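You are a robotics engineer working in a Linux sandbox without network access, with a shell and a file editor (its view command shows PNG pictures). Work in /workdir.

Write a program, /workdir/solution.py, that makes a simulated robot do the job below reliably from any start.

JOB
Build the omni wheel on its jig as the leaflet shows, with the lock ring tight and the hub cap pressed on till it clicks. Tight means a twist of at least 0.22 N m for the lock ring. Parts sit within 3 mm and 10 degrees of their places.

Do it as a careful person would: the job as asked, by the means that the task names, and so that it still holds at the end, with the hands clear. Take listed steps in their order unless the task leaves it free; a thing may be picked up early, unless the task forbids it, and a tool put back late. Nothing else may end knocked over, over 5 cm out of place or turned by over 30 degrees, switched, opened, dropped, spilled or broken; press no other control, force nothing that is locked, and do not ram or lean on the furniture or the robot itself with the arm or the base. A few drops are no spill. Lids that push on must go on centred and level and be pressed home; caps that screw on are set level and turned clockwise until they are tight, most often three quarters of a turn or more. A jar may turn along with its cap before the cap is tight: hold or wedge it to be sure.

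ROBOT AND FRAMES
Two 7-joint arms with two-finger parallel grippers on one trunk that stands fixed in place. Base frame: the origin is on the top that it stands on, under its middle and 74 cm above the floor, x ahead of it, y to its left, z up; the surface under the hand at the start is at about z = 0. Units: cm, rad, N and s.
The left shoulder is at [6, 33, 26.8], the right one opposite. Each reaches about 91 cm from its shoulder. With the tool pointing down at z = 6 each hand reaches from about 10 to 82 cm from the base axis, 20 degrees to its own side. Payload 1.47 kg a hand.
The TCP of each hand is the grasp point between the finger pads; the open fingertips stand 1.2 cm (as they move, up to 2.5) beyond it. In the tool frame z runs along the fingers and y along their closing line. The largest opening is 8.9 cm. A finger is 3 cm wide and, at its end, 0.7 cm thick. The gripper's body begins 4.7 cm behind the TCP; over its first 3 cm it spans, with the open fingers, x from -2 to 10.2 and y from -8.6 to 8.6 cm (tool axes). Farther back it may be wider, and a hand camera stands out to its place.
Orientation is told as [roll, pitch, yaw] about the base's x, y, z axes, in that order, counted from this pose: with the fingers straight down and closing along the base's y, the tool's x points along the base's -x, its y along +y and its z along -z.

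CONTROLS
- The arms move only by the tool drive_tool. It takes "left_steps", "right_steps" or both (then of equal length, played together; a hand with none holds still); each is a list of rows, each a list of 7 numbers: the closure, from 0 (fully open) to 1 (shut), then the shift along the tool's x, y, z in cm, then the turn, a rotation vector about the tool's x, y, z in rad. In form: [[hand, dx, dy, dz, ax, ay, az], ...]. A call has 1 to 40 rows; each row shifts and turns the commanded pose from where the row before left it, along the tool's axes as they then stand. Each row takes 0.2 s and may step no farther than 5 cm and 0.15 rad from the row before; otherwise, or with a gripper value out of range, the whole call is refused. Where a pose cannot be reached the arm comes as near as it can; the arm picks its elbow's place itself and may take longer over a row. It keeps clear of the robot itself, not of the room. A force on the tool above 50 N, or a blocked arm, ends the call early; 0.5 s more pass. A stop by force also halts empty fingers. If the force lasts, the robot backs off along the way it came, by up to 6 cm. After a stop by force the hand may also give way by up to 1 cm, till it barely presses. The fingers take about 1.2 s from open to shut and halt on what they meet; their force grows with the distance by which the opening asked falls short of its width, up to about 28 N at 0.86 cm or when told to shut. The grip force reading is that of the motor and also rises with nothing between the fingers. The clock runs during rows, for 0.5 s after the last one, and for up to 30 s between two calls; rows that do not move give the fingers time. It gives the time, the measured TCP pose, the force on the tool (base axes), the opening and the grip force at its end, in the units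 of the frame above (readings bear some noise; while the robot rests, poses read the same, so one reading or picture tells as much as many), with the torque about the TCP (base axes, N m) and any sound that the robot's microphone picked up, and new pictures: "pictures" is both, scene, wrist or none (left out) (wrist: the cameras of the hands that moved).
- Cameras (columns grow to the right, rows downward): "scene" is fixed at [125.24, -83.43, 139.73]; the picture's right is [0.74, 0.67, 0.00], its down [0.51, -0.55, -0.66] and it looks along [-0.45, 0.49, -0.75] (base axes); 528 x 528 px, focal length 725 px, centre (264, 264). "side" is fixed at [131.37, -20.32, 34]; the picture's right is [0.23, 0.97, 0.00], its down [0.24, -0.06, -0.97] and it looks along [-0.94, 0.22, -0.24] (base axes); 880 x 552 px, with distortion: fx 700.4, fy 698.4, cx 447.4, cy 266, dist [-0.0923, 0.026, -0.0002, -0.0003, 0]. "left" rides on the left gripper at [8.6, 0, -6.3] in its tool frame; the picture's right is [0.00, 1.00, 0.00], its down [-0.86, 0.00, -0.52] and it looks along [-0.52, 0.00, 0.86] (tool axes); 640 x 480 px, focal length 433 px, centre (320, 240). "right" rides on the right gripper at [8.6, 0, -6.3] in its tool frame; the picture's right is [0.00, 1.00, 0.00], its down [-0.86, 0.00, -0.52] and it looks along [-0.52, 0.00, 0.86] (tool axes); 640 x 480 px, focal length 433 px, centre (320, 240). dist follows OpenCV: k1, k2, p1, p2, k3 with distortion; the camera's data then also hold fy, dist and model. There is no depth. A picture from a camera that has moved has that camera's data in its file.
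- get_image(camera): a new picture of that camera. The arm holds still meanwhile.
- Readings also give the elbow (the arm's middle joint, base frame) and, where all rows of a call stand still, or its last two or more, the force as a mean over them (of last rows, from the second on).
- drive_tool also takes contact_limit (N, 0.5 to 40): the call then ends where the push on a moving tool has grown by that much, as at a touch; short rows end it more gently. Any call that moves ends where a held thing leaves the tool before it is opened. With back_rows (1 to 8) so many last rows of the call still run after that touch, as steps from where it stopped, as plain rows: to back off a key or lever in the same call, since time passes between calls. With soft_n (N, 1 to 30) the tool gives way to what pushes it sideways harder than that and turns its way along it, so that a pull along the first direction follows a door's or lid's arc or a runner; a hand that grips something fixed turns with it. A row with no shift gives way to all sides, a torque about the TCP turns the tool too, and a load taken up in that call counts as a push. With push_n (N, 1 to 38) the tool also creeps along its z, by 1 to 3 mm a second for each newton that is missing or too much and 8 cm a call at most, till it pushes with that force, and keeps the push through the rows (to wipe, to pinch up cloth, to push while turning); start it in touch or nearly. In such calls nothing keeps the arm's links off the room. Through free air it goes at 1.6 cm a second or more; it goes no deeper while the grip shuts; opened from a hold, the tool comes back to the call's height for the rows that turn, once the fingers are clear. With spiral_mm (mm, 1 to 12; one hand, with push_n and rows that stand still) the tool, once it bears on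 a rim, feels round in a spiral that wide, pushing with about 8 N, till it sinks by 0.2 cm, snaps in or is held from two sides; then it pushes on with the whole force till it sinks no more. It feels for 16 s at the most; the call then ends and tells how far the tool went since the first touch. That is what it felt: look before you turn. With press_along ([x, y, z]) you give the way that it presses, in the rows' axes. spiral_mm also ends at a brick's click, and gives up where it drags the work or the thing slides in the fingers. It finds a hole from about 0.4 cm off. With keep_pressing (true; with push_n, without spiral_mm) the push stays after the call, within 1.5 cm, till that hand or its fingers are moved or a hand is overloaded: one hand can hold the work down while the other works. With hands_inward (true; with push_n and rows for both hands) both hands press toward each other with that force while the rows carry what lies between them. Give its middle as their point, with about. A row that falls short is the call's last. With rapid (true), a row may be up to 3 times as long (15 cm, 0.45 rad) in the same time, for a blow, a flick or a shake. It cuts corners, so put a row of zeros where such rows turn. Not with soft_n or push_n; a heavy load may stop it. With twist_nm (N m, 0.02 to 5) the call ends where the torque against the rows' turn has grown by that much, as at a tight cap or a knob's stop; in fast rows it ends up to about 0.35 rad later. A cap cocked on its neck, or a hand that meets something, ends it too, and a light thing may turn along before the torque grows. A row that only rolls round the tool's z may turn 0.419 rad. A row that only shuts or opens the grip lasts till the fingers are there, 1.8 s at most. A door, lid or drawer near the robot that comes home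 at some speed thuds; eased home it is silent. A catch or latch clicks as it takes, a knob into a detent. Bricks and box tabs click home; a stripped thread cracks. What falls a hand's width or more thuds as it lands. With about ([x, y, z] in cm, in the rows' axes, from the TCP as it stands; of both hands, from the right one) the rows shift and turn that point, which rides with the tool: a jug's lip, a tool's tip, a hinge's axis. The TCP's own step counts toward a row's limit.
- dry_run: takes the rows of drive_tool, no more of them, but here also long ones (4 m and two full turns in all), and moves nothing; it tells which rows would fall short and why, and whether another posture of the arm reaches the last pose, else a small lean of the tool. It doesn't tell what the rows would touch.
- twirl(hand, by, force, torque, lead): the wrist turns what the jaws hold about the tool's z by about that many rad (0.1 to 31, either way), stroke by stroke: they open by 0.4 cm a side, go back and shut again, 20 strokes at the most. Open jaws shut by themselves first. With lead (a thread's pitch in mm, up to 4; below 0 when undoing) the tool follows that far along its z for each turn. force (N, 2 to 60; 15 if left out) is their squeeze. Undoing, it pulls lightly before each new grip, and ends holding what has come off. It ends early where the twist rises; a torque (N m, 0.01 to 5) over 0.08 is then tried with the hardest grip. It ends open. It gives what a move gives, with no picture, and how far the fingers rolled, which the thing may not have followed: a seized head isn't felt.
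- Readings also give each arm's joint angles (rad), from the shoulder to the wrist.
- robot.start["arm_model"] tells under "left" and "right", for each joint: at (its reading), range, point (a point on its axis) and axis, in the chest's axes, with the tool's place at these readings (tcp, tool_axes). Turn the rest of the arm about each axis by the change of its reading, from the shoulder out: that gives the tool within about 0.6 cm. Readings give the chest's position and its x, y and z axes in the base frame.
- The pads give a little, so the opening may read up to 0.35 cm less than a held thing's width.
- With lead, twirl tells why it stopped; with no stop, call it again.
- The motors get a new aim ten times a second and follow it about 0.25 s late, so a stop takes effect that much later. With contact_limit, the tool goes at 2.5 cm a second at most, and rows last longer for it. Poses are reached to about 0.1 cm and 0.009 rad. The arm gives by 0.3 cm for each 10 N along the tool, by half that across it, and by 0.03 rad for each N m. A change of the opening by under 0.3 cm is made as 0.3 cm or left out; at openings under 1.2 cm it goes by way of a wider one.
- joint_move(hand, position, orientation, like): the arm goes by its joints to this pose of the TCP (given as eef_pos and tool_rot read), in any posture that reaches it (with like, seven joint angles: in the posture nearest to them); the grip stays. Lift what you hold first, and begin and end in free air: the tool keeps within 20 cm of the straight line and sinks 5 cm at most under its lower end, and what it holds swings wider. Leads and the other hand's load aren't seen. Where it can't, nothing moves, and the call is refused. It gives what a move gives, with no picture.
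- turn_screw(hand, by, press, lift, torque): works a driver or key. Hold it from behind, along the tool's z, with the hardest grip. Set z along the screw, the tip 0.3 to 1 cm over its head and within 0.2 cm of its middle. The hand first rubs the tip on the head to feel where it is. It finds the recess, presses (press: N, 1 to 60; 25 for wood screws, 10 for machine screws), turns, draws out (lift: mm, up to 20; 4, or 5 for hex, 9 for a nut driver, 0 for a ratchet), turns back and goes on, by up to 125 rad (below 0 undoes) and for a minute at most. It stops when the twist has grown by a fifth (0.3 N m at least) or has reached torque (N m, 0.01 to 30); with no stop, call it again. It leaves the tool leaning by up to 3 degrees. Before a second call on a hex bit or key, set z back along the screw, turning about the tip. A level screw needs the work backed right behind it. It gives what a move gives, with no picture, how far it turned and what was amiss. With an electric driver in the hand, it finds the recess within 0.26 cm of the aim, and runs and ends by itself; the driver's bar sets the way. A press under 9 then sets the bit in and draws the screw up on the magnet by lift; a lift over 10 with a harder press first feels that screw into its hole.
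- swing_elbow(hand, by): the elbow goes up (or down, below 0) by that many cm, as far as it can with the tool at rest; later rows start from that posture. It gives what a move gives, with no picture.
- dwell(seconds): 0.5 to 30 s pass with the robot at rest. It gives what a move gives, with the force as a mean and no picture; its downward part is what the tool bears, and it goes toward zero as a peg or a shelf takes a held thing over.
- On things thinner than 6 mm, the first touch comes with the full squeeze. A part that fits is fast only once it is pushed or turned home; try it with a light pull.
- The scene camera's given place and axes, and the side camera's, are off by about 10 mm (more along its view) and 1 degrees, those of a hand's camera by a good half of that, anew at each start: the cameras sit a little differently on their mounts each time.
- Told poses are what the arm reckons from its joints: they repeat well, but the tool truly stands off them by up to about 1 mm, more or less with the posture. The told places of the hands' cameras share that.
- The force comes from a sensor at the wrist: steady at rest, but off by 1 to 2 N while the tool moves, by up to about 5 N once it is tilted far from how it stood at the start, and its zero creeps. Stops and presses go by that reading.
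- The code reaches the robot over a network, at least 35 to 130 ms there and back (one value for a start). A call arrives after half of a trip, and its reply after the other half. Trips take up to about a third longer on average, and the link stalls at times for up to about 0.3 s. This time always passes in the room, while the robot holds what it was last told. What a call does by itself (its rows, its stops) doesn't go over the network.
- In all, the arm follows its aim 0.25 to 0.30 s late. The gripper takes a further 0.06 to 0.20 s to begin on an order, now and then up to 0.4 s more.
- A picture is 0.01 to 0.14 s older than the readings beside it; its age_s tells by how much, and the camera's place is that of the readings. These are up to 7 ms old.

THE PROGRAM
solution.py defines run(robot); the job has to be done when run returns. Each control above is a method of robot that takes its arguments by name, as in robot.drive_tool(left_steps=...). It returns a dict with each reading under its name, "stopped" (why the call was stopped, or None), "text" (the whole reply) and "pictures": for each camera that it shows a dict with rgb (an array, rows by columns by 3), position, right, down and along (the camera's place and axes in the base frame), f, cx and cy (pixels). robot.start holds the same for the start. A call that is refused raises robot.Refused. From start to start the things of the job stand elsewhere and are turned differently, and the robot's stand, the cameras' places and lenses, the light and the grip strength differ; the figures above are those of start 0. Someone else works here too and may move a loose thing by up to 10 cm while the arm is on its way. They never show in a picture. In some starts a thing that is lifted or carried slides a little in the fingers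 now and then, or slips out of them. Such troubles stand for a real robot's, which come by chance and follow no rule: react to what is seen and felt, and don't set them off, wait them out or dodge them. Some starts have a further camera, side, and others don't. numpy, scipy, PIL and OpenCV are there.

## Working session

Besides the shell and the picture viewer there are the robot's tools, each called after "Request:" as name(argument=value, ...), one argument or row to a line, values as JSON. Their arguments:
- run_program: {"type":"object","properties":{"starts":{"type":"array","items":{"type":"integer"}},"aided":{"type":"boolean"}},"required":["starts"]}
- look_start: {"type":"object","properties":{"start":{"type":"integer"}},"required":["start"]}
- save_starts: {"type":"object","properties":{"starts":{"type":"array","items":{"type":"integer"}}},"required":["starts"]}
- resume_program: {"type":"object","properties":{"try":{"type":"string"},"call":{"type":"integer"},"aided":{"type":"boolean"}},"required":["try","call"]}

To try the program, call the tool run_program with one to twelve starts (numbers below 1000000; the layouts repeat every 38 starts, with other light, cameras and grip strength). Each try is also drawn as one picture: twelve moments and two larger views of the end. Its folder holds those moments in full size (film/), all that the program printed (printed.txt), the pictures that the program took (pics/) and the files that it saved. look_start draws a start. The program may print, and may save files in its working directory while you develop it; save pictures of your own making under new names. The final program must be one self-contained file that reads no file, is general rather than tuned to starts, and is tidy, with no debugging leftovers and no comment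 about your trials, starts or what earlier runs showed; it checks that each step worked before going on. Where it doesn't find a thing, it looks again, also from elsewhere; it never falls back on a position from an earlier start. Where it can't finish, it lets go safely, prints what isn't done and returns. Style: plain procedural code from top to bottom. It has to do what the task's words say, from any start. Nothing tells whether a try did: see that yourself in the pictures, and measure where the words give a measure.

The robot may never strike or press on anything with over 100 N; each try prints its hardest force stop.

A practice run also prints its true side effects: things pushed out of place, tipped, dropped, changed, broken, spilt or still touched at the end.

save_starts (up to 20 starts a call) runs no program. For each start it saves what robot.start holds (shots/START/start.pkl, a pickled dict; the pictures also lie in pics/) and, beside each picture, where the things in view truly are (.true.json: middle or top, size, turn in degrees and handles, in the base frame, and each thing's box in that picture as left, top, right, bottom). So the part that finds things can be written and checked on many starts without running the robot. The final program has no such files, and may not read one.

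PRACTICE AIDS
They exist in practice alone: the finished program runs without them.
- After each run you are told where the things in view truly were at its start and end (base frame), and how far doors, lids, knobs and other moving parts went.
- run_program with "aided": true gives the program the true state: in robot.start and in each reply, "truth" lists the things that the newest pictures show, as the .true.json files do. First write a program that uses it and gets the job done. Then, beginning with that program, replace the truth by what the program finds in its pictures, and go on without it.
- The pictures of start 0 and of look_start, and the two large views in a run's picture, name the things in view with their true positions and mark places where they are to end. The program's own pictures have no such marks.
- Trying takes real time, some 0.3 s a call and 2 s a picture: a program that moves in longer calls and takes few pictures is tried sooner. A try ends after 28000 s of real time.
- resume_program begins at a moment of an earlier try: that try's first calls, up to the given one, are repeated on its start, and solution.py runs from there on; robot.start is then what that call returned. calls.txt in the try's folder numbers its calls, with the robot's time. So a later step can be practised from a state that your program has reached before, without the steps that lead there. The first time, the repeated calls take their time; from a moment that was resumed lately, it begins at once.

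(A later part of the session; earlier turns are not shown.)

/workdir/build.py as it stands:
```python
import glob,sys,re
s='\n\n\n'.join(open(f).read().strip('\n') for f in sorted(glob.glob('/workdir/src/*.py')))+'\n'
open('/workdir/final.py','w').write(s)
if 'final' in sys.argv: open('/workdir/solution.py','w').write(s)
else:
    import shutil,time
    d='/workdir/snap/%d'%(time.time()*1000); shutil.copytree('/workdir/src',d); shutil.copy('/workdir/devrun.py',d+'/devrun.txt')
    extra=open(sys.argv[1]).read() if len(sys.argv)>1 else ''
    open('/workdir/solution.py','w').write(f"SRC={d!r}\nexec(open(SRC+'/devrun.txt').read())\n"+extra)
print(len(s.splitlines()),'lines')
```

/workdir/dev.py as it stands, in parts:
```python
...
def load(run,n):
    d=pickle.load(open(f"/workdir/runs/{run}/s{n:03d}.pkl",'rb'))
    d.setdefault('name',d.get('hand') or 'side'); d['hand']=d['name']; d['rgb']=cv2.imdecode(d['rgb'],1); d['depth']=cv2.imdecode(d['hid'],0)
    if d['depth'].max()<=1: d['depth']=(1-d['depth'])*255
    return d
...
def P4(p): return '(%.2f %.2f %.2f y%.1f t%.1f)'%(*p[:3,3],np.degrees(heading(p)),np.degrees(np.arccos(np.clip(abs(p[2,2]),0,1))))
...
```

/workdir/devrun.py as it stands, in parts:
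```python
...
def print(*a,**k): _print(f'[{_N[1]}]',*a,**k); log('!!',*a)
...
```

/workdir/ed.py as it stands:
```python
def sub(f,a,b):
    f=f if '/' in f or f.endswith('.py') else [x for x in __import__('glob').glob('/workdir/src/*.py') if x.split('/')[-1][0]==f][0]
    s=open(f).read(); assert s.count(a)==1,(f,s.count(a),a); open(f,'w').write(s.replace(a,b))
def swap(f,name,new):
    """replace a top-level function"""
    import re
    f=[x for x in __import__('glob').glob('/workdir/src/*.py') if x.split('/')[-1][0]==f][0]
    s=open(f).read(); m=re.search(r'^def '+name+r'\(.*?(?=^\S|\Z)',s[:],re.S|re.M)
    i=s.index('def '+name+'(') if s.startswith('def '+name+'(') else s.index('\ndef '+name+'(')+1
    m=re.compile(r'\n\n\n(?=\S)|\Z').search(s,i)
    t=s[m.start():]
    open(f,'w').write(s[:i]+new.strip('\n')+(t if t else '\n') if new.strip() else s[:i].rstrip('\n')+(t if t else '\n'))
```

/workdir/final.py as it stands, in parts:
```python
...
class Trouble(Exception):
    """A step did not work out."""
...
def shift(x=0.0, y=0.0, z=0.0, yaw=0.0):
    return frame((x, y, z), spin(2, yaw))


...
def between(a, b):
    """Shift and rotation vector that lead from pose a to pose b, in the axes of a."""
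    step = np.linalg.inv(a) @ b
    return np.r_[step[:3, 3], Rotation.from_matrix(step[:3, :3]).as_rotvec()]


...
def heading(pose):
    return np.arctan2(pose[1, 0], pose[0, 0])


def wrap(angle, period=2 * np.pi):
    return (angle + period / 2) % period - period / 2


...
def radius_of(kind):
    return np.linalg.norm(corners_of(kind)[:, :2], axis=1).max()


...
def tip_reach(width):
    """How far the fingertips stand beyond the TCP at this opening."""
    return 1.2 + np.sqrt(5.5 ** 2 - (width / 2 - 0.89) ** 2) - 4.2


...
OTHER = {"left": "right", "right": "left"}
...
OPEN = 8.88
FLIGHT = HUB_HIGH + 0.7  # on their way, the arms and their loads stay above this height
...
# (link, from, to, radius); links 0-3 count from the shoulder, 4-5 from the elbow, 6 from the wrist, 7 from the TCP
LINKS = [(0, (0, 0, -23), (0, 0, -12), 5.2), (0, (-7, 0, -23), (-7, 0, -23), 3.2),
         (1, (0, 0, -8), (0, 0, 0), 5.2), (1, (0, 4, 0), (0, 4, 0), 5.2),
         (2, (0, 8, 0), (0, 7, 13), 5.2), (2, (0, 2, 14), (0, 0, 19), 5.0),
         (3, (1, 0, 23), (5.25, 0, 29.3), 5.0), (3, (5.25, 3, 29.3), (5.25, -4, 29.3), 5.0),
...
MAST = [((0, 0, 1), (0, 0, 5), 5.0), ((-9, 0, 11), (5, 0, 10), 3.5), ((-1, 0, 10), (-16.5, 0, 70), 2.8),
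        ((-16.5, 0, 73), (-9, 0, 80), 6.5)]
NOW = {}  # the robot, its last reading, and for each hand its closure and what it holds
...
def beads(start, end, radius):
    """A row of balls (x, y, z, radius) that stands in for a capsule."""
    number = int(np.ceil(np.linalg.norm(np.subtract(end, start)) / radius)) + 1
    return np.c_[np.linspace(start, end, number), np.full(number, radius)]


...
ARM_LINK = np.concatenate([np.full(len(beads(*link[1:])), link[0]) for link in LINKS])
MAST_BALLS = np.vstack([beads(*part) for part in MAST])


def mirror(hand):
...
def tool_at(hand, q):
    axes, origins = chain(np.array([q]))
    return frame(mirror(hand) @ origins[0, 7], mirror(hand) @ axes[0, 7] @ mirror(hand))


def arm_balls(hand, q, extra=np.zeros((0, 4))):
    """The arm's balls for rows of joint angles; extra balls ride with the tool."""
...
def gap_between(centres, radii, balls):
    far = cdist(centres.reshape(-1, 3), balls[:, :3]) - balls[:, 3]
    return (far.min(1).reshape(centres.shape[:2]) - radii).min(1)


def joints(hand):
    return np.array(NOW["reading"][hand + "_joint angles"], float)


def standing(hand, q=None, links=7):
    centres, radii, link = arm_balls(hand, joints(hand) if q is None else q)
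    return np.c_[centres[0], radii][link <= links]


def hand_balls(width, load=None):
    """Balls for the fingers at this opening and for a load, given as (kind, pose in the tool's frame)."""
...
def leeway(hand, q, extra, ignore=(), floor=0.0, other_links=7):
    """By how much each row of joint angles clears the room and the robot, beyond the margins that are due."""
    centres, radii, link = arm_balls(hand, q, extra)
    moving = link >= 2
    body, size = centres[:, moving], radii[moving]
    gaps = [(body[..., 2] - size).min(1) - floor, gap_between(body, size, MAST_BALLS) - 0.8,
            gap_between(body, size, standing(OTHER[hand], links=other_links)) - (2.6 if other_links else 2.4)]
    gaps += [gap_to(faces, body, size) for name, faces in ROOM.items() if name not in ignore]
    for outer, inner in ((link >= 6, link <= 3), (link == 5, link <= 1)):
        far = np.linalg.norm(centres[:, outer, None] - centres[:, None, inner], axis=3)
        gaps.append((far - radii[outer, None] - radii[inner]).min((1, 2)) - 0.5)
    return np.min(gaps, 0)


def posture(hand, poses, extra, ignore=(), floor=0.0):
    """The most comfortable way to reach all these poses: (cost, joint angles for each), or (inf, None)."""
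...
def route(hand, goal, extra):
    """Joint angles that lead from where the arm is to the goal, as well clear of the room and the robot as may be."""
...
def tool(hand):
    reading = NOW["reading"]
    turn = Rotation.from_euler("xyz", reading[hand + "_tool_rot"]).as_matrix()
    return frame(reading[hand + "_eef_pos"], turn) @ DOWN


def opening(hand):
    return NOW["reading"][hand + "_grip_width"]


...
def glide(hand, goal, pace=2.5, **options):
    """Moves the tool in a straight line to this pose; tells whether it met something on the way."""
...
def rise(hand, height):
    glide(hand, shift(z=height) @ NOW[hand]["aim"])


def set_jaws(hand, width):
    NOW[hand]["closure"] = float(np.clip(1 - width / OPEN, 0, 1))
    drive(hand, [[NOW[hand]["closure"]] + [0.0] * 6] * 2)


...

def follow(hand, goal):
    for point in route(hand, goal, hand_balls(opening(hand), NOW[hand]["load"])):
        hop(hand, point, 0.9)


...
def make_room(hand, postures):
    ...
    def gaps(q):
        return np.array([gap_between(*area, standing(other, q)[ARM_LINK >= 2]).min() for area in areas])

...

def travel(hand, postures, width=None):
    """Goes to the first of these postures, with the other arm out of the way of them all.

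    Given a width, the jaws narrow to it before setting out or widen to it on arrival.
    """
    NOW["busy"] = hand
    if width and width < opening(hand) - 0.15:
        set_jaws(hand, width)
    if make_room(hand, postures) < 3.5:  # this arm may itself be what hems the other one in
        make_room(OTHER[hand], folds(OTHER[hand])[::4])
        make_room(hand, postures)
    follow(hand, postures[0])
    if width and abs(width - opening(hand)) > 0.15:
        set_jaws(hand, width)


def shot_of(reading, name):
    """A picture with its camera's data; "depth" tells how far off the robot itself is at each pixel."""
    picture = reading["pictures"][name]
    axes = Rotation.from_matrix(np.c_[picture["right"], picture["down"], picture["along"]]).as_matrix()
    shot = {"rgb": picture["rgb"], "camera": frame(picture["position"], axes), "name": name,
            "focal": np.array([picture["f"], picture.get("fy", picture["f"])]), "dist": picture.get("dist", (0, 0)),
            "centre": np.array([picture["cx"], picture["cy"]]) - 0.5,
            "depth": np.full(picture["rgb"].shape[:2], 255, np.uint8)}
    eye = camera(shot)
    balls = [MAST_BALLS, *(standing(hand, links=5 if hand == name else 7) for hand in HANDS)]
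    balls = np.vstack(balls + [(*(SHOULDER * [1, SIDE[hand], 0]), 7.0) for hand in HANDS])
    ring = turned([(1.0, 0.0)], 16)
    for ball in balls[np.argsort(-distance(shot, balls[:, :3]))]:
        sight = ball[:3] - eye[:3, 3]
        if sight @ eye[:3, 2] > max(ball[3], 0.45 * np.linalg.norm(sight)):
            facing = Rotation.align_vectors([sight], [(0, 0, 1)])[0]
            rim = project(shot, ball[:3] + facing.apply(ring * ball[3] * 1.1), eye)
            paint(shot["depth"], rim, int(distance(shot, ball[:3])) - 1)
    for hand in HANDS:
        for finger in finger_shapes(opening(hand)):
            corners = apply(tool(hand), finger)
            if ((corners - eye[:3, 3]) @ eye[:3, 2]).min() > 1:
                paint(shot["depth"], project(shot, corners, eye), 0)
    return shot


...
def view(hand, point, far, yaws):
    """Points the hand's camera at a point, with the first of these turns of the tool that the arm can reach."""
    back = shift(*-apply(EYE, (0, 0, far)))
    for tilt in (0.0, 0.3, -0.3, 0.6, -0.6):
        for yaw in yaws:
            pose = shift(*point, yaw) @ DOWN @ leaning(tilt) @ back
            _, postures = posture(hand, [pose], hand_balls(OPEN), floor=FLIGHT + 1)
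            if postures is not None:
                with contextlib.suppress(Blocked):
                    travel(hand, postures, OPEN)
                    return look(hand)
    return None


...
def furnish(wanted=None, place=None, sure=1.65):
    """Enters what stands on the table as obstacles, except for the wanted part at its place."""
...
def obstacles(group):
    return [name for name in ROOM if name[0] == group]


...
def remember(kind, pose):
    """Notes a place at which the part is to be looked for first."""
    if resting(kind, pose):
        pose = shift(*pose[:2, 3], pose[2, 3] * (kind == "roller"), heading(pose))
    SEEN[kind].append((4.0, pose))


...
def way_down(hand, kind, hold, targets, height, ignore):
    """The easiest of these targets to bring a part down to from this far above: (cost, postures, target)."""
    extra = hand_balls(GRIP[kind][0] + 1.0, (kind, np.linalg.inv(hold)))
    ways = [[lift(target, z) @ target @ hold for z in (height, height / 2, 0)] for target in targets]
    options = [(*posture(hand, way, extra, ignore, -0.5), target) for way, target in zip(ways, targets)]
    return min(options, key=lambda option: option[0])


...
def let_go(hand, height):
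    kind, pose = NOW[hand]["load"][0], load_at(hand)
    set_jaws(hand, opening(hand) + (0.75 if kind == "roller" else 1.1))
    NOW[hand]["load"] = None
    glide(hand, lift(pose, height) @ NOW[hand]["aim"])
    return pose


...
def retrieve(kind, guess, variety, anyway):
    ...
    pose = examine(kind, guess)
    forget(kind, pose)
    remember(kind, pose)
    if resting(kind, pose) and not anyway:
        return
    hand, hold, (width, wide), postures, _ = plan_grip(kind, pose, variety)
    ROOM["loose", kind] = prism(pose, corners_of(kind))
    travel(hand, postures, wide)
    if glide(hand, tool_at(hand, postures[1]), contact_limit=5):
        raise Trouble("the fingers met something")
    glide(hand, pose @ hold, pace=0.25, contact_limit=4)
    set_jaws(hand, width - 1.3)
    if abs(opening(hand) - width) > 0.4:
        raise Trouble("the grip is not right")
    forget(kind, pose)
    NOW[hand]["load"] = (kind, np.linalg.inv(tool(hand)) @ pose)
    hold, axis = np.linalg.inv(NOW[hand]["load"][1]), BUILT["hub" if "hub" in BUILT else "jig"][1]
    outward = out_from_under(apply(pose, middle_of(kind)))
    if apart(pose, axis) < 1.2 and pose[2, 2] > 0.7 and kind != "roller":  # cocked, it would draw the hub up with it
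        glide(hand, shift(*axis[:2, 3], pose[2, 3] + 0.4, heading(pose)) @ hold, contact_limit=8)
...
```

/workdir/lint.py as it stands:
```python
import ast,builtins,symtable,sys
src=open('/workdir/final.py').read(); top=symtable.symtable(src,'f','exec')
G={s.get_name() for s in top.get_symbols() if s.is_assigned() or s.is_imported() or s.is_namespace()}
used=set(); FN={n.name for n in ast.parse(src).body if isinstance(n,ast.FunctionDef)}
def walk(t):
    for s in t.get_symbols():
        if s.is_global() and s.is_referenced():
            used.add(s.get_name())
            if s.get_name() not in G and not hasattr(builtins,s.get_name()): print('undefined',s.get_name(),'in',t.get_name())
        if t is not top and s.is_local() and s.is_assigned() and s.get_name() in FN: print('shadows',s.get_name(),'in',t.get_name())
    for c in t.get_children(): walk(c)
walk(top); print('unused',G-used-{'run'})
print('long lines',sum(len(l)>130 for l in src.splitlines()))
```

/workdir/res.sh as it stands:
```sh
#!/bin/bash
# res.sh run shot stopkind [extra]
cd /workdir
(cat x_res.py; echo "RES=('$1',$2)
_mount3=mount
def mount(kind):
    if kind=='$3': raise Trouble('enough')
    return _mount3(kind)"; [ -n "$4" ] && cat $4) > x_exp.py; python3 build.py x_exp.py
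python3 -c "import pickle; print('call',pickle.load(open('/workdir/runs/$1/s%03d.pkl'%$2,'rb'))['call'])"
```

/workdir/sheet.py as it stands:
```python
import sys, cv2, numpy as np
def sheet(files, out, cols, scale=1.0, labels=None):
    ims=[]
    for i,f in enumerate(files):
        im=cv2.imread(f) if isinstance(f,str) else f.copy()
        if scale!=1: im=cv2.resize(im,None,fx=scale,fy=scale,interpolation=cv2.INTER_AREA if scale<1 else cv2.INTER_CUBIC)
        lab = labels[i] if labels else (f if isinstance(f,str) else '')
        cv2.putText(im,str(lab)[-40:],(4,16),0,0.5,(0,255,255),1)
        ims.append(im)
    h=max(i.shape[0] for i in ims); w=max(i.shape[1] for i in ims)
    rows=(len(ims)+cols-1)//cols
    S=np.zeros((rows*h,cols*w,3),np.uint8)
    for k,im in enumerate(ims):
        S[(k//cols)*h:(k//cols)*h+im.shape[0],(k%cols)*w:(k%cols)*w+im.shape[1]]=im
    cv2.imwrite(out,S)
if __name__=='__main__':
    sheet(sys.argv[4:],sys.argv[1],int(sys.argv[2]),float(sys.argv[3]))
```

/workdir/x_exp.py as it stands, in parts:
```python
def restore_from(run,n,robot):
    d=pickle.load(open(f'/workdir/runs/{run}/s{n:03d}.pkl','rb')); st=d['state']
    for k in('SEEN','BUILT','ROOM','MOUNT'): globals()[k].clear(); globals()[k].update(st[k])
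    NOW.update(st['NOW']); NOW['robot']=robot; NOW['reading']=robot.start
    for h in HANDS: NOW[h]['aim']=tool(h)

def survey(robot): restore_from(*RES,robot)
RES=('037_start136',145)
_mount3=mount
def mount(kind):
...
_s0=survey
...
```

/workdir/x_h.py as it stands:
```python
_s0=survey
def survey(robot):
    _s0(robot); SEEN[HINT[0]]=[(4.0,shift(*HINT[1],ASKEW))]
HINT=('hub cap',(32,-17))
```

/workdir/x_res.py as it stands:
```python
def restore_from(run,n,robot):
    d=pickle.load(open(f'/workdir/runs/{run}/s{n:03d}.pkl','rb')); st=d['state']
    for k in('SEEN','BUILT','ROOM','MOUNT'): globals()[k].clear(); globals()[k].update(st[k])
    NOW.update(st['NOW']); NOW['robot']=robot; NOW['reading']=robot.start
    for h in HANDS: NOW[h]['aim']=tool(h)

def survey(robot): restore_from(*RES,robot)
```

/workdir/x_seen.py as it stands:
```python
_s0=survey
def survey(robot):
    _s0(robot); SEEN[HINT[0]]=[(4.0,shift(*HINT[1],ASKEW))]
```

```bash
cd /workdir && cat > t28.py <<'EOF'
from dev import *
import re
for run in ('019_start13','026_start0','032_start10','037_start118','040_start133'):
    L=[l for l in open(f'runs/{run}/log.txt') if 'leant' in l]; print(run,len(L),L[0][:200].strip())
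    calls=sorted({int(re.match(r'\[(\d+)',l).group(1)) for l in L if 'drive_tool' in l or l is L[0]})
    for call in calls:
        for f in sorted(glob.glob(f'runs/{run}/s*.pkl')):
            d=pickle.load(open(f,'rb'))
            if d.get('call',0)>=call: break
        print('  ',call,f,d.get('call')); NOW['reading']=d['reading']
        if d.get('call',99999)-call>3: continue
        hand=d.get('name') or d.get('hand'); q=joints(hand); ex=hand_balls(OPEN)
        c,r,link=arm_balls(hand,q,ex); c=c[0]; B=np.vstack([ARM_BALLS,ex])
        far=cdist(c,c)-r[:,None]-r; mask=(link[:,None]>=6)&(link<=4)|(link[:,None]==5)&(link<=1)|(link[:,None]==7)&(link==5)&(np.arange(len(c))[:,None]>=len(ARM_BALLS))
        far[~mask]=99
        print('   q',q)
        for k in np.argsort(far.ravel())[:4]:
            i,j=divmod(k,len(c)); print('    gap %.2f'%far[i,j],link[i],B[i],link[j],B[j],c[i],c[j])
        print('    other',gap_between(c[None],r,standing(OTHER[hand])),'mast',gap_between(c[None],r,MAST_BALLS))
EOF
python3 t28.py
```

```text
019_start13 1 [406 t=630 r=936]     drive_tool {'twist_nm': 0.2} (32.91 -2.35 8.80 y80.9 t0.1) F [-1.0, -1.4, 1.9] T [-0.05, -0.05, -0.02] the left forearm leant on something, up to 17 N
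   406 runs/019_start13/s088.pkl 465
026_start0 5 [972 t=1627 r=2125]     drive_tool {} (49.86 6.24 8.82 y116.6 t1.0) F [-0.7, 1.3, 1.7] T [-0.2, -0.09, 0.0] hardest press of base, trunk or arm so far: 35 N | the left forearm leant on something, up t
   972 runs/026_start0/s205.pkl 963
   q [ 0.592  0.286 -0.056  2.025  0.023  0.831 -2.344]
    gap 8.51 6 [0.  3.  0.  4.4] 4 [-7.75  0.   17.    4.6 ] [42.045  7.814 36.072] [32.51  16.787 47.696]
    gap 9.88 6 [-2.   2.   0.   4.4] 4 [-7.75  0.   17.    4.6 ] [44.277  7.682 36.071] [32.51  16.787 47.696]
    gap 11.41 6 [-4.   1.   0.   4.4] 4 [-7.75  0.   17.    4.6 ] [46.51  7.55 36.07] [32.51  16.787 47.696]
    gap 11.64 6 [0.  3.  0.  4.4] 4 [-7.75 -1.   14.    4.6 ] [42.045  7.814 36.072] [31.103 18.754 49.734]
    other [43.617] mast [19.194]
   977 runs/026_start0/s205.pkl 963
   q [ 0.592  0.286 -0.056  2.025  0.023  0.831 -2.344]
    gap 8.51 6 [0.  3.  0.  4.4] 4 [-7.75  0.   17.    4.6 ] [42.045  7.814 36.072] [32.51  16.787 47.696]
    gap 9.88 6 [-2.   2.   0.   4.4] 4 [-7.75  0.   17.    4.6 ] [44.277  7.682 36.071] [32.51  16.787 47.696]
    gap 11.41 6 [-4.   1.   0.   4.4] 4 [-7.75  0.   17.    4.6 ] [46.51  7.55 36.07] [32.51  16.787 47.696]
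    gap 11.64 6 [0.  3.  0.  4.4] 4 [-7.75 -1.   14.    4.6 ] [42.045  7.814 36.072] [31.103 18.754 49.734]
    other [43.617] mast [19.194]
   986 runs/026_start0/s205.pkl 963
   q [ 0.592  0.286 -0.056  2.025  0.023  0.831 -2.344]
    gap 8.51 6 [0.  3.  0.  4.4] 4 [-7.75  0.   17.    4.6 ] [42.045  7.814 36.072] [32.51  16.787 47.696]
    gap 9.88 6 [-2.   2.   0.   4.4] 4 [-7.75  0.   17.    4.6 ] [44.277  7.682 36.071] [32.51  16.787 47.696]
    gap 11.41 6 [-4.   1.   0.   4.4] 4 [-7.75  0.   17.    4.6 ] [46.51  7.55 36.07] [32.51  16.787 47.696]
    gap 11.64 6 [0.  3.  0.  4.4] 4 [-7.75 -1.   14.    4.6 ] [42.045  7.814 36.072] [31.103 18.754 49.734]
    other [43.617] mast [19.194]
   1000 runs/026_start0/s205.pkl 963
   q [ 0.592  0.286 -0.056  2.025  0.023  0.831 -2.344]
    gap 8.51 6 [0.  3.  0.  4.4] 4 [-7.75  0.   17.    4.6 ] [42.045  7.814 36.072] [32.51  16.787 47.696]
    gap 9.88 6 [-2.   2.   0.   4.4] 4 [-7.75  0.   17.    4.6 ] [44.277  7.682 36.071] [32.51  16.787 47.696]
    gap 11.41 6 [-4.   1.   0.   4.4] 4 [-7.75  0.   17.    4.6 ] [46.51  7.55 36.07] [32.51  16.787 47.696]
    gap 11.64 6 [0.  3.  0.  4.4] 4 [-7.75 -1.   14.    4.6 ] [42.045  7.814 36.072] [31.103 18.754 49.734]
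    other [43.617] mast [19.194]
032_start10 6 [72 t=676 r=79]     drive_tool {} (17.52 -27.22 13.57 y-60.3 t12.9) F [3.5, 1.5, -1.7] T [-0.08, 0.21, 0.0] the right upper arm leant on something, up to 5 N
   72 runs/032_start10/s014.pkl 75
   q [ 1.297  0.452 -0.009  1.63   0.007  1.059  2.358]
    gap 8.51 6 [0.  3.  0.  4.4] 4 [-7.75  0.   17.    4.6 ] [ 17.306 -17.022  40.875] [15.968 -1.736 49.307]
    gap 10.12 6 [-2.   2.   0.   4.4] 4 [-7.75  0.   17.    4.6 ] [ 18.828 -18.66   40.874] [15.968 -1.736 49.307]
    gap 11.64 6 [0.  3.  0.  4.4] 4 [-7.75 -1.   14.    4.6 ] [ 17.306 -17.022  40.875] [16.195  1.054 50.779]
    gap 11.85 6 [-4.   1.   0.   4.4] 4 [-7.75  0.   17.    4.6 ] [ 20.351 -20.298  40.873] [15.968 -1.736 49.307]
    other [4.463] mast [16.477]
037_start118 104 [738 t=1333 r=2439]     drive_tool {} (11.23 -3.08 47.77 y171.6 t0.3) F [-0.6, -5.5, 6.5] T [-0.35, -0.02, -0.09] the left forearm leant on something, up to 10 N
   738 runs/037_start118/s163.pkl 739Traceback (most recent call last):
  File "/workdir/t28.py", line 12, in <module>
    hand=d.get('name') or d.get('hand'); q=joints(hand); ex=hand_balls(OPEN)
                                           ~~~~~~^^^^^^
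  File "/workdir/src/d_arms.py", line 118, in joints
    return np.array(NOW["reading"][hand + "_joint angles"], float)
                    ~~~~~~~~~~~~~~^^^^^^^^^^^^^^^^^^^^^^^^
KeyError: 'scene_joint angles'
```

```bash
cd /workdir && cat > t28.py <<'EOF'
from dev import *
import re
for run,call in (('032_start10',72),('037_start118',738),('040_start133',89)):
    JM=pickle.load(open(f'runs/{run}/jm.pkl','rb')); rec=[r for r in JM if r['n']<=call and r['ok']][-1]
    for rec in [r for r in JM if call-2<=r['n']<=call+1 and r['ok']][:3]:
        hand=rec['hand']; q=rec['q1']; ex=hand_balls(OPEN); print(run,rec['n'],hand,'q0',rec['q0'],'q1',q,'w',rec['w'],P4(tool_at(hand,q)))
        c,r,link=arm_balls(hand,q,ex); c=c[0]; B=np.vstack([ARM_BALLS,ex])
        far=cdist(c,c)-r[:,None]-r; mask=(link[:,None]>=7)&(link<=4)|(link[:,None]>=5)&(link<=2)|(link[:,None]==7)&(link==5)&(np.arange(len(c))[:,None]>=len(ARM_BALLS)-4)
        far[~mask]=99
        for k in np.argsort(far.ravel())[:3]:
            i,j=divmod(k,len(c)); print('    gap %.2f'%far[i,j],link[i],B[i],link[j],B[j],c[i],c[j])
        O=standing(OTHER[hand],rec['other']); far=cdist(c,O[:,:3])-r[:,None]-O[:,3]; i,j=divmod(far.argmin(),len(O))
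        print('    other %.2f'%far.min(),link[i],B[i],ARM_LINK[j],ARM_BALLS[j],'mast',gap_between(c[None],r,MAST_BALLS))
EOF
python3 t28.py; grep -n -B12 -m1 leant runs/037_start118/log.txt | cut -c1-220; grep -n -B4 -m1 leant runs/032_start10/log.txt | cut -c1-220
```

```text
032_start10 73 left q0 [1.281 0.527 0.038 1.618 0.244 0.953 0.124] q1 [ 1.29   0.454 -0.     1.629  0.     1.059  2.364] w 8.84 (22.30 -23.51 16.12 y61.5 t0.0)
    gap 7.54 7 [  5.5   0.  -11.5   2.2] 5 [-7.75 -6.5  34.25  4.2 ] [ 24.922 -18.677  27.623] [ 26.44  -14.409  40.803]
    gap 7.62 7 [  5.5   0.  -11.5   2.2] 5 [-7.75  0.   34.25  4.4 ] [ 24.922 -18.677  27.623] [ 20.194 -16.21   40.803]
    gap 8.47 7 [  6.8     0.    -10.167   2.2  ] 5 [-7.75 -6.5  34.25  4.2 ] [ 25.541 -17.534  26.29 ] [ 26.44  -14.409  40.803]
    other 4.46 7 [ -4.6   0.  -12.    2.9] 2 [0.    7.667 4.333 5.2  ] mast [16.526]
040_start133 87 left q0 [ 0.431  0.202 -0.033  1.798  0.009  1.145 -1.606] q1 [ 0.908  0.403 -0.017  1.422  0.005  1.318 -0.771] w 5.44 (42.91 -13.00 25.87 y-95.3 t0.2)
    gap 11.34 7 [  5.5   0.  -11.5   2.2] 5 [-7.75  0.   34.25  4.4 ] [ 42.394 -18.507  37.359] [38.147 -7.128 50.566]
    gap 13.13 7 [  6.8     0.    -10.167   2.2  ] 5 [-7.75  0.   34.25  4.4 ] [ 42.276 -19.798  36.022] [38.147 -7.128 50.566]
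    gap 13.96 7 [  5.5   0.  -11.5   2.2] 5 [-7.75 -6.5  34.25  4.2 ] [ 42.394 -18.507  37.359] [43.206 -3.047 50.58 ]
    other 22.54 6 [0.  3.  0.  4.4] 7 [ 9.4  0.  -7.5  2.2] mast [19.293]
040_start133 88 left q0 [ 0.857  0.4    0.045  1.429 -0.017  1.314 -0.759] q1 [ 1.385  0.604 -0.     1.047  0.     1.491  0.064] w 5.44 (17.67 -29.24 28.23 y-75.7 t0.0)
    gap 11.98 7 [  5.5   0.  -11.5   2.2] 5 [-7.75  0.   34.25  4.4 ] [ 19.025 -34.569  39.734] [ 16.267 -21.769  52.914]
    gap 13.17 7 [  5.5   0.  -11.5   2.2] 5 [-7.75 -6.5  34.25  4.2 ] [ 19.025 -34.569  39.734] [ 22.656 -20.572  52.914]
    gap 13.84 7 [  6.8     0.    -10.167   2.2  ] 5 [-7.75  0.   34.25  4.4 ] [ 19.345 -35.829  38.401] [ 16.267 -21.769  52.914]
    other 1.43 7 [ 0.     5.74  -3.399  1.5  ] 1 [0.  0.  0.  5.2] mast [13.044]
448-[668 t=1138 r=2050] check_load [-0.    0.   -0.01 -0.    0.   -0.  ] w 4.44
449-[670 t=1142 r=2054]     drive_tool {'contact_limit': 4} (31.55 -25.03 9.50 y-152.7 t0.0) F [0.1, -0.1, 0.8] T [0.05, 0.0, 0.0] stopped in row 10 (left hand): touch
450-[670 t=1142 r=2054] bring (31.55 -25.02 6.90 y-2.9 t0.0) part (31.55 -25.06 6.89 y-2.6 t0.1) q [ 1.14  0.69  0.02  1.45 -0.02  1.   -1.5 ]
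451-[710 t=1240 r=2247]     twirl {} (31.54 -24.99 8.54 y131.8 t0.2) F [0.1, -0.6, 0.6] T [0.09, 0.04, -0.01] fingers rolled: 6.301 | strokes: 3
452-[714 t=1259 r=2281]     twirl {} (31.54 -24.96 8.81 y-61.8 t0.3) F [-0.1, -0.4, 0.4] T [0.07, 0.01, -0.02] fingers rolled: 0.524 | strokes: 2 | stopped: the twist at the wrist rose to the torque asked for
453-[726 t=1276 r=2293]   fit judge lock ring [159, 160, 161] (31.61 -25.01 5.96 y87.1 t0.1) 0.92   err 0.11 -0.01 -0.04 
454-[726 t=1276 r=2293] judge lock ring True [ 0.02 -0.06 -0.04  0.    0.   -0.  ]
455-[726 t=1276 r=2293] mount =========== lock ring done
456-[726 t=1276 r=2296] plan_grip hub cap (17.82 -40.04 0.00 y0.0 t0.0) left lean 0.10 direct True q [ 1.4   1.22  0.02  0.72  0.    1.1  -0.17]
457-[737 t=1327 r=2430]   fit fit_round hub cap [162] (17.74 -40.55 0.00 y0.0 t0.0) 0.97   err 0.04 -0.15 0.00 
458-[737 t=1327 r=2430] fit_round hub cap [162] (17.74 -40.55 0.00 y0.0 t0.0) 0.97 mid [ 17.74 -40.55   0.75] tilt 0 truth [([17.7, -40.4, 0.8], 0)] [94.0]
459-[737 t=1327 r=2437] plan_grip hub cap (17.74 -40.55 0.00 y0.0 t0.0) right lean -0.20 direct True q [ 0.73  0.39 -1.5   2.77 -2.55 -0.63  2.32]
460:[738 t=1333 r=2439]     drive_tool {} (11.23 -3.08 47.77 y171.6 t0.3) F [-0.6, -5.5, 6.5] T [-0.35, -0.02, -0.09] the left forearm leant on something, up to 10 N
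51-[67 t=669 r=75] seen_in_hand 0.86 (0.7272727272727273,)
52-[67 t=669 r=75] check_load [ 0.    0.05  0.07  0.   -0.    0.  ] w 2.64
53-[69 t=671 r=76] bring (16.96 -27.62 5.48 y-60.3 t12.6) part (17.01 -27.61 5.51 y-60.3 t12.7) q [1.29 0.61 0.04 1.66 0.26 0.83 0.09]
54-[71 t=674 r=78] let_go (17.01 -27.61 5.51 y-60.3 t12.7) up 0.98 tool (17.28 -27.25 13.62 y-60.4 t12.6)
55:[72 t=676 r=79]     drive_tool {} (17.52 -27.22 13.57 y-60.3 t12.9) F [3.5, 1.5, -1.7] T [-0.08, 0.21, 0.0] the right upper arm leant on something, up to 5 N
```

```bash
cd /workdir && grep -n 'standing(\|ARM_LINK\|follow(' src/*.py && cat > e41.py <<'EOF'
from ed import *
sub('d','''LINKS = [(0, (0, 0, -23), (0, 0, -12), 5.2), (0, (-7, 0, -23), (-7, 0, -23), 3.2),
         (1, (0, 0, -8), (0, 0, 0), 5.2), (1, (0, 4, 0), (0, 4, 0), 5.2),
''','''LINKS = [(0, (0, 0, -23), (0, 0, -4), 5.2), (0, (-7, 0, -23), (-7, 0, -23), 3.2),
         (0, (0, 0, 0), (0, 0, 0), 5.8), (1, (0, 4, 0), (0, 4, 0), 5.2),
''')
sub('d','''def standing(hand, q=None, links=7):
    centres, radii, link = arm_balls(hand, joints(hand) if q is None else q)
    return np.c_[centres[0], radii][link <= links]
''','''def standing(hand, q=None, first=0, last=7):
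    """The balls of these links of an arm at rest, with its fingers at any opening."""
    centres, radii, link = arm_balls(hand, joints(hand) if q is None else q, ANY_FINGERS)
    return np.c_[centres[0], radii][(link >= first) & (link <= last)]
''')
sub('d','''MAST_BALLS = np.vstack([beads(*part) for part in MAST])
''','''MAST_BALLS = np.vstack([beads(*part) for part in MAST])
ANY_FINGERS = np.vstack([beads((0, -6, -5), (0, 6, -5), 2.6), beads((0, -3.2, -0.3), (0, 3.2, -0.3), 2.6)])
''')
sub('d','standing(OTHER[hand], links=other_links)','standing(OTHER[hand], last=other_links)')
sub('e','standing(hand, links=5 if hand == name else 7)','standing(hand, last=5 if hand == name else 7)')
sub('e','standing(other, q)[ARM_LINK >= 2]','standing(other, q, first=2)')
sub('e','''def follow(hand, goal):
    for point in route(hand, goal, hand_balls(opening(hand), NOW[hand]["load"])):''','''def follow(hand, goal, width=0.0):
    for point in route(hand, goal, hand_balls(max(opening(hand), width), NOW[hand]["load"])):''')
sub('e','''def travel(hand, postures, width=None):''','''def travel(hand, postures, width=0.0):''')
sub('e','''    follow(hand, postures[0])
''','''    follow(hand, postures[0], width)
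''')
sub('e','''posture(hand, [pose], hand_balls(OPEN), floor=FLIGHT + 1)''','''posture(hand, [pose], hand_balls(OPEN) + (0, 0, 0, 1), floor=FLIGHT)''')
EOF
PYTHONPATH=. python3 e41.py && python3 wrapl.py -v | tail -5; python3 lint.py; (cat x_seen.py; echo "HINT=('hub cap',(32,-17))") > x_h.py; ./res.sh 037_start136 145 'none' x_h.py
```

```text
src/d_arms.py:38:ARM_LINK = np.concatenate([np.full(len(beads(*link[1:])), link[0]) for link in LINKS])
src/d_arms.py:67:    link = np.r_[ARM_LINK, np.full(len(extra), 7)]
src/d_arms.py:121:def standing(hand, q=None, links=7):
src/d_arms.py:146:            gap_between(body, size, standing(OTHER[hand], links=other_links)) - (2.6 if other_links else 2.4)]
src/e_moves.py:91:def follow(hand, goal):
src/e_moves.py:109:        return np.array([gap_between(*area, standing(other, q)[ARM_LINK >= 2]).min() for area in areas])
src/e_moves.py:122:                    follow(other, q)
src/e_moves.py:138:    follow(hand, postures[0])
src/e_moves.py:152:    balls = [MAST_BALLS, *(standing(hand, links=5 if hand == name else 7) for hand in HANDS)]
src/f_find.py:245:    NOW["arms at start"] = np.vstack([standing(hand) for hand in HANDS])
unused {'beads'}
long lines 0
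1848 lines
call 702
```

Request:
resume_program(
  try="037_start136",
  call=702,
  aided=true,
)

```text
start 136: the program ran to its end; ended at 2570 s after 645 calls; force stops 0; side effects: none; picture: runs/041_start136/film.png
truly, at the start (base frame, cm): wheel hub middle [15.7, -22.5, 2.8], turned 40.0 degrees; grooved plate middle [22.4, 3.0, 0.5], turned -41.0 degrees; cover plate middle [27.3, 24.9, 0.7], turned 105.0 degrees; roller middle [24.6, -35.2, 2.4], turned 173.0 degrees; roller middle [23.6, -43.1, 2.4], turned -7.0 degrees; roller middle [29.6, -35.8, 2.4], turned 173.0 degrees; roller middle [28.6, -43.7, 2.4], turned -7.0 degrees; roller middle [34.6, -36.4, 2.4], turned 173.0 degrees; roller middle [33.6, -44.3, 2.4], turned 173.0 degrees; lock ring middle [46.9, -42.5, 0.6], turned -171.0 degrees; hub cap middle [31.4, -26.1, 0.8], turned 34.0 degrees; wheel leaflet middle [53.5, -13.4, 13.3], turned -97.0 degrees
truly, at the end (base frame, cm): wheel hub middle [31.5, -15.0, 5.3], turned 90.0 degrees; grooved plate middle [31.5, -15.0, 4.2], turned -90.0 degrees; cover plate middle [31.5, -14.9, 5.3], turned 90.0 degrees; roller middle [36.0, -17.6, 4.3], turned 149.0 degrees; roller middle [27.0, -17.5, 4.3], turned 30.0 degrees; roller middle [36.0, -12.4, 4.3], turned 30.0 degrees; roller middle [27.0, -12.3, 4.3], turned 150.0 degrees; roller middle [31.5, -20.1, 4.3], turned 89.0 degrees; roller middle [31.5, -9.7, 4.3], turned 90.0 degrees; lock ring middle [31.5, -15.0, 6.5], turned -143.0 degrees; hub cap middle [33.4, -20.6, 1.8], turned 107.0 degrees; wheel leaflet middle [53.5, -13.4, 13.3], turned -97.0 degrees; roller board middle [29.2, -39.8, 0.7], turned -97.0 degrees
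[26] hub cap: the grip is not right
[53] hub cap: the grip is not right
[80] hub cap: the grip is not right
[106] hub cap: the grip is not right
[132] hub cap: the grip is not right
[158] hub cap: the grip is not right
[185] hub cap: the grip is not right
[212] hub cap: the grip is not right
[238] hub cap: the grip is not right
[264] hub cap: the grip is not right
[290] hub cap: the grip is not right
[316] hub cap: the grip is not right
[342] hub cap: the grip is not right
[368] hub cap: the grip is not right
[394] hub cap: the grip is not right
[420] hub cap: the grip is not right
[447] hub cap: the grip is not right
[473] hub cap: the grip is not right
[499] hub cap: the grip is not right
[526] hub cap: the grip is not right
[552] hub cap: the grip is not right
[578] hub cap: the grip is not right
[613] hub cap: the grip is not right
[642] hub cap: the grip is not right
[644] Stopped: the hub cap could not be put on.
[645] Not put on: hub cap.
```

```bash
cd /workdir && grep -E '!!|\] examine|plan_grip|let_go|drive_tool' runs/041_start136/log.txt | cut -c1-200 | head -36
```

```text
[18 t=1211 r=848] examine hub cap mid [ 33.51 -20.7    1.7 ] tilt 178 truth [([33.4, -20.6, 1.8], 180)]
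[18 t=1211 r=858] plan_grip hub cap (33.54 -20.70 2.45 y8.5 t2.2) left lean 2.62 direct True q [ 1.28  0.97 -0.06  1.13 -0.33  1.39 -0.74]
[25 t=1244 r=880]     drive_tool {'contact_limit': 4} (32.45 -22.69 7.64 y-119.8 t28.8) F [0.3, 0.4, 1.2] T [-0.1, -0.02, -0.06] stopped in row 5 (left hand): touch
[26 t=1245 r=882] !! hub cap: the grip is not right
[48 t=1275 r=917] examine hub cap mid [ 33.51 -20.67   1.74] tilt 179 truth [([33.4, -20.6, 1.8], 180)]
[48 t=1275 r=926] plan_grip hub cap (33.51 -20.69 2.49 y-74.5 t1.4) left lean 2.67 direct True q [ 1.28  0.97 -0.06  1.14 -0.33  1.39 -0.74]
[52 t=1298 r=943]     drive_tool {'contact_limit': 4} (32.40 -22.63 7.55 y-120.3 t28.7) F [0.0, 0.8, 1.2] T [-0.11, 0.04, -0.03] stopped in row 5 (left hand): touch
[53 t=1300 r=948] !! hub cap: the grip is not right
[75 t=1328 r=983] examine hub cap mid [ 33.51 -20.67   1.71] tilt 178 truth [([33.4, -20.6, 1.8], 180)]
[75 t=1328 r=992] plan_grip hub cap (33.49 -20.66 2.46 y102.7 t1.6) left lean 2.64 direct True q [ 1.28  0.97 -0.06  1.14 -0.33  1.39 -0.74]
[79 t=1351 r=1004]     drive_tool {'contact_limit': 4} (32.35 -22.68 7.52 y-119.7 t28.6) F [-0.4, 0.1, 2.4] T [-0.11, 0.04, -0.03] stopped in row 5 (left hand): touch
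[80 t=1353 r=1007] !! hub cap: the grip is not right
[101 t=1381 r=1040] examine hub cap mid [ 33.49 -20.68   1.71] tilt 180 truth [([33.4, -20.6, 1.8], 180)]
[101 t=1381 r=1049] plan_grip hub cap (33.49 -20.68 2.46 y-179.3 t0.3) left lean 2.64 direct True q [ 1.28  0.97 -0.06  1.14 -0.33  1.39 -0.74]
[105 t=1404 r=1063]     drive_tool {'contact_limit': 4} (32.39 -22.65 7.52 y-119.9 t28.7) F [0.0, 0.4, 1.3] T [-0.07, 0.0, -0.05] stopped in row 5 (left hand): touch
[106 t=1406 r=1066] !! hub cap: the grip is not right
[127 t=1434 r=1101] examine hub cap mid [ 33.49 -20.66   1.69] tilt 180 truth [([33.4, -20.6, 1.8], 180)]
[127 t=1434 r=1111] plan_grip hub cap (33.49 -20.65 2.44 y26.4 t0.5) left lean 2.64 direct True q [ 1.28  0.97 -0.06  1.14 -0.33  1.39 -0.74]
[131 t=1460 r=1122]     drive_tool {'contact_limit': 4} (32.33 -22.67 7.55 y-120.0 t28.7) F [0.0, 0.2, 1.7] T [-0.06, 0.03, -0.03] stopped in row 5 (left hand): touch
[132 t=1461 r=1125] !! hub cap: the grip is not right
[153 t=1490 r=1161] examine hub cap mid [ 33.5  -20.66   1.7 ] tilt 180 truth [([33.4, -20.6, 1.8], 180)]
[153 t=1490 r=1172] plan_grip hub cap (33.50 -20.66 2.45 y-132.6 t0.2) left lean 2.64 direct True q [ 1.28  0.97 -0.06  1.14 -0.33  1.39 -0.74]
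[157 t=1515 r=1185]     drive_tool {'contact_limit': 4} (32.39 -22.61 7.57 y-120.1 t28.5) F [0.2, 0.8, 0.1] T [-0.12, 0.01, -0.04] stopped in row 5 (left hand): touch
[158 t=1517 r=1187] !! hub cap: the grip is not right
[180 t=1547 r=1229] examine hub cap mid [ 33.5  -20.64   1.68] tilt 176 truth [([33.4, -20.6, 1.8], 180)]
[180 t=1547 r=1239] plan_grip hub cap (33.48 -20.69 2.43 y-18.0 t4.1) left lean 2.71 direct True q [ 1.28  0.97 -0.06  1.14 -0.33  1.38 -0.74]
[184 t=1571 r=1257]     drive_tool {'contact_limit': 4} (32.38 -22.64 7.56 y-119.9 t28.6) F [0.0, 0.4, 1.6] T [-0.08, 0.03, -0.03] stopped in row 4 (left hand): touch
[185 t=1573 r=1261] !! hub cap: the grip is not right
[207 t=1602 r=1301] examine hub cap mid [ 33.48 -20.66   1.68] tilt 179 truth [([33.4, -20.6, 1.8], 180)]
[207 t=1602 r=1311] plan_grip hub cap (33.50 -20.66 2.43 y-158.2 t1.2) left lean 2.63 direct True q [ 1.28  0.97 -0.06  1.14 -0.33  1.38 -0.74]
[211 t=1627 r=1327]     drive_tool {'contact_limit': 4} (32.36 -22.67 7.51 y-120.0 t28.2) F [0.0, 0.4, 2.3] T [-0.14, 0.02, -0.04] stopped in row 5 (left hand): touch
[212 t=1629 r=1331] !! hub cap: the grip is not right
[233 t=1657 r=1366] examine hub cap mid [ 33.5  -20.67   1.68] tilt 179 truth [([33.4, -20.6, 1.8], 180)]
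[233 t=1657 r=1375] plan_grip hub cap (33.51 -20.66 2.43 y90.8 t1.0) left lean 2.62 direct True q [ 1.28  0.97 -0.06  1.14 -0.33  1.39 -0.74]
[237 t=1678 r=1387]     drive_tool {'contact_limit': 4} (32.40 -22.65 7.55 y-120.0 t28.5) F [-0.3, 0.5, 1.9] T [-0.13, -0.01, -0.06] stopped in row 5 (left hand): touch
[238 t=1680 r=1391] !! hub cap: the grip is not right
```

```bash
cd /workdir && grep -h -A1 "plan_grip" runs/0{28,29,30,31,32,33,37}*/log.txt | grep -c "contact_limit': 4" ; cat > e42.py <<'EOF'
from ed import *
sub('g','''    if glide(hand, tool_at(hand, postures[1]), contact_limit=5):
        raise Trouble("the fingers met something")
    glide(hand, pose @ hold, pace=0.25, contact_limit=4)
''','''    if not glide(hand, tool_at(hand, postures[1]), contact_limit=5):
        glide(hand, pose @ hold, pace=0.25, contact_limit=4)
    if np.linalg.norm(between(tool(hand), pose @ hold)[:3]) > 1.5:
        raise Trouble("the fingers met something")
''')
EOF
PYTHONPATH=. python3 e42.py
cat > x_under.py <<'EOF'
_bringU=bring; _U=[]
def bring(hand):
    kind=NOW[hand]['load'][0]
    if kind!=UNDER[0] or _U: return _bringU(hand)
    _U.append(1); furnish(); hold=np.linalg.inv(NOW[hand]['load'][1]); jig=BUILT['jig'][1]; R=radius_of(kind)
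    a=heading(jig)+UNDER[1]; at=lambda r,z,yaw=0: shift(*jig[:2,3],z,a)@shift(x=r,yaw=yaw)
    r0=6.9+max(R,1.55); z0=0.82 if abs(np.sin(UNDER[1]))<0.5 else 0.0
    c,q,t=way_down(hand,kind,hold,[at(r0,z0,y) for y in COMPASS if abs((at(r0,0,y)@hold)[:3,1]@at(0,0)[:3,0])<0.3],9,obstacles('built'))
    travel(hand,q); glide(hand,t@hold,contact_limit=4); let_go(hand,9); set_jaws(hand,0)
    y=min((0,np.pi),key=lambda y:abs(wrap(a+y-heading(tool(hand)@DOWN))))
    tip=lambda r,z: at(r,z+tip_reach(0),y)@DOWN
    glide(hand,tip(r0+R+2.2,9)); glide(hand,tip(r0+R+2.2,z0+0.35)); glide(hand,tip(UNDER[2]+R+1.5,z0+0.35),pace=0.2,contact_limit=5); glide(hand,tip(r0+R+2.2,z0+0.35)); rise(hand,12)
    remember(kind,shift(*jig[:2,3],8)); raise Trouble('INJECTED under')
EOF
(cat x_under.py; echo "UNDER=('hub cap',3.14,7.0)") > x_h.py; grep -n 'lock ring done' -A6 runs/036_start*/log.txt | grep -E 'fit fit_round hub cap' | cut -c1-150
```

```text
25
runs/036_start103/log.txt-348-[466 t=733 r=1013]   fit fit_round hub cap [94] (45.60 -26.79 0.00 y0.0 t0.0) 0.97   err 0.00 0.01 0.00 
runs/036_start103/log.txt-351-[470 t=738 r=1019]   fit fit_round hub cap [94, 95] (45.64 -26.79 -0.14 y0.0 t0.0) 0.95   err 0.04 0.01 -0.14 
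runs/036_start63/log.txt-370-[478 t=741 r=1035]   fit fit_round hub cap [104] (42.37 -2.12 0.00 y0.0 t0.0) 0.97   err -0.13 0.08 0.00 
runs/036_start63/log.txt-373-[482 t=745 r=1038]   fit fit_round hub cap [104, 105] (42.40 -2.11 -0.05 y0.0 t0.0) 0.97   err -0.10 0.09 -0.05 
runs/036_start66/log.txt-365-[493 t=808 r=1141]   fit fit_round hub cap [99] (48.88 -29.14 0.00 y0.0 t0.0) 0.92   err -0.02 0.06 0.00 
runs/036_start66/log.txt-368-[497 t=813 r=1145]   fit fit_round hub cap [99, 100] (48.88 -29.14 -0.02 y0.0 t0.0) 0.93   err -0.02 0.06 -0.02 
runs/036_start67/log.txt-348-[448 t=707 r=986]   fit fit_round hub cap [94] (27.74 -10.93 0.00 y0.0 t0.0) 0.94   err -0.06 0.07 0.00 
runs/036_start67/log.txt-351-[452 t=712 r=992]   fit fit_round hub cap [94, 95] (27.76 -10.95 -0.05 y0.0 t0.0) 0.98   err -0.04 0.05 -0.05 
runs/036_start69/log.txt-340-[437 t=691 r=1029]   fit fit_round hub cap [91] (41.76 10.20 0.00 y0.0 t0.0) 0.97   err -0.04 0.10 0.00 
runs/036_start69/log.txt-343-[441 t=694 r=1032]   fit fit_round hub cap [91, 92] (41.77 10.21 -0.00 y0.0 t0.0) 0.99   err -0.03 0.11 -0.00 
runs/036_start76/log.txt-337-[436 t=659 r=927]   fit fit_round hub cap [91] (71.48 -20.29 0.00 y0.0 t0.0) 0.94   err -0.02 0.01 0.00 
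runs/036_start76/log.txt-340-[440 t=662 r=931]   fit fit_round hub cap [91, 92] (71.47 -20.32 -0.05 y0.0 t0.0) 0.95   err -0.03 -0.02 -0.05 
runs/036_start83/log.txt-345-[457 t=738 r=1084]   fit fit_round hub cap [93] (37.97 -18.43 0.00 y0.0 t0.0) 0.97   err -0.03 0.07 0.00 
runs/036_start83/log.txt-348-[461 t=742 r=1087]   fit fit_round hub cap [93, 94] (37.99 -18.42 0.01 y0.0 t0.0) 0.97   err -0.01 0.08 0.01 
runs/036_start84/log.txt-348-[458 t=731 r=996]   fit fit_round hub cap [94] (71.72 -6.52 0.00 y0.0 t0.0) 0.94   err 0.02 -0.22 0.00 
runs/036_start84/log.txt-351-[462 t=735 r=1000]   fit fit_round hub cap [94, 95] (71.70 -6.51 -0.10 y0.0 t0.0) 0.86   err 0.00 -0.21 -0.10 
runs/036_start91/log.txt-338-[455 t=739 r=1041]   fit fit_round hub cap [93] (30.32 -60.67 0.00 y0.0 t0.0) 0.94   err 0.02 0.03 0.00 
runs/036_start91/log.txt-341-[459 t=743 r=1045]   fit fit_round hub cap [93, 94] (30.33 -60.67 -0.06 y0.0 t0.0) 0.96   err 0.03 0.03 -0.06 
runs/036_start93/log.txt-336-[443 t=717 r=1010]   fit fit_round hub cap [91] (55.37 -13.56 0.00 y0.0 t0.0) 0.90   err -0.03 0.04 0.00 
runs/036_start93/log.txt-339-[447 t=721 r=1014]   fit fit_round hub cap [91, 92] (55.37 -13.60 -0.08 y0.0 t0.0) 0.94   err -0.03 0.00 -0.08 
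runs/036_start97/log.txt-343-[470 t=750 r=1061]   fit fit_round hub cap [93] (34.53 -31.49 0.00 y0.0 t0.0) 0.97   err -0.07 0.01 0.00 
runs/036_start97/log.txt-346-[474 t=753 r=1064]   fit fit_round hub cap [93, 94] (34.58 -31.50 -0.09 y0.0 t0.0) 0.45   err -6.02 2.40 -0.09 
runs/036_start98/log.txt-338-[463 t=790 r=1119]   fit fit_round hub cap [91] (31.33 -25.96 0.00 y0.0 t0.0) 0.93   err -0.07 0.14 0.00 
runs/036_start98/log.txt-341-[467 t=796 r=1125]   fit fit_round hub cap [91, 92] (31.35 -25.95 0.02 y0.0 t0.0) 0.96   err -0.05 0.15 0.02 
```

```bash
cd /workdir && (cat x_under.py x_seen.py; echo "UNDER=('hub cap',3.14,7.0); HINT=('hub cap',(71.5,-20.3))") > x_h.py; ./res.sh 036_start76 91 none x_h.py
```

```text
1849 lines
call 436
```

Request:
resume_program(
  try="036_start76",
  call=436,
  aided=true,
)

```text
start 76: the program ran to its end; ended at 884 s after 132 calls; force stops 0; side effects: none; picture: runs/042_start76/film.png
truly, at the start (base frame, cm): wheel hub middle [41.3, -13.4, 2.8], turned 65.0 degrees; grooved plate middle [24.0, -11.8, 0.5], turned -27.0 degrees; cover plate middle [18.3, 11.4, 0.7], turned -5.0 degrees; roller middle [66.2, 2.9, 2.4], turned -87.0 degrees; roller middle [74.2, 3.2, 2.4], turned 93.0 degrees; roller middle [65.9, 7.9, 2.4], turned -87.0 degrees; roller middle [73.9, 8.2, 2.4], turned 93.0 degrees; roller middle [65.7, 12.9, 2.4], turned -87.0 degrees; roller middle [73.7, 13.3, 2.4], turned -87.0 degrees; lock ring middle [32.8, 3.6, 0.6], turned 109.0 degrees; hub cap middle [71.5, -20.3, 0.8], turned -43.0 degrees; wheel leaflet middle [59.8, 34.2, 13.3], turned 0.0 degrees; roller board middle [69.9, 8.0, 0.7], turned 3.0 degrees
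truly, at the end (base frame, cm): wheel hub middle [50.0, 6.5, 5.3], turned 56.0 degrees; grooved plate middle [50.0, 6.5, 4.2], turned -65.0 degrees; cover plate middle [50.0, 6.5, 5.3], turned -65.0 degrees; roller middle [55.3, 6.1, 4.3], turned 175.0 degrees; roller middle [53.0, 10.8, 4.3], turned -125.0 degrees; roller middle [52.3, 1.8, 4.3], turned -65.0 degrees; roller middle [44.9, 6.9, 4.3], turned -4.0 degrees; roller middle [47.8, 11.3, 4.3], turned -65.0 degrees; roller middle [47.1, 2.3, 4.3], turned 55.0 degrees; lock ring middle [50.0, 6.5, 6.5], turned 76.0 degrees; hub cap middle [50.0, 6.5, 8.2], turned -134.0 degrees; roller board middle [70.0, 7.9, 0.7], turned 3.0 degrees; wheel leaflet middle [59.8, 34.2, 13.3], turned 0.0 degrees
[44] hub cap: INJECTED under
[132] The wheel is built.
```

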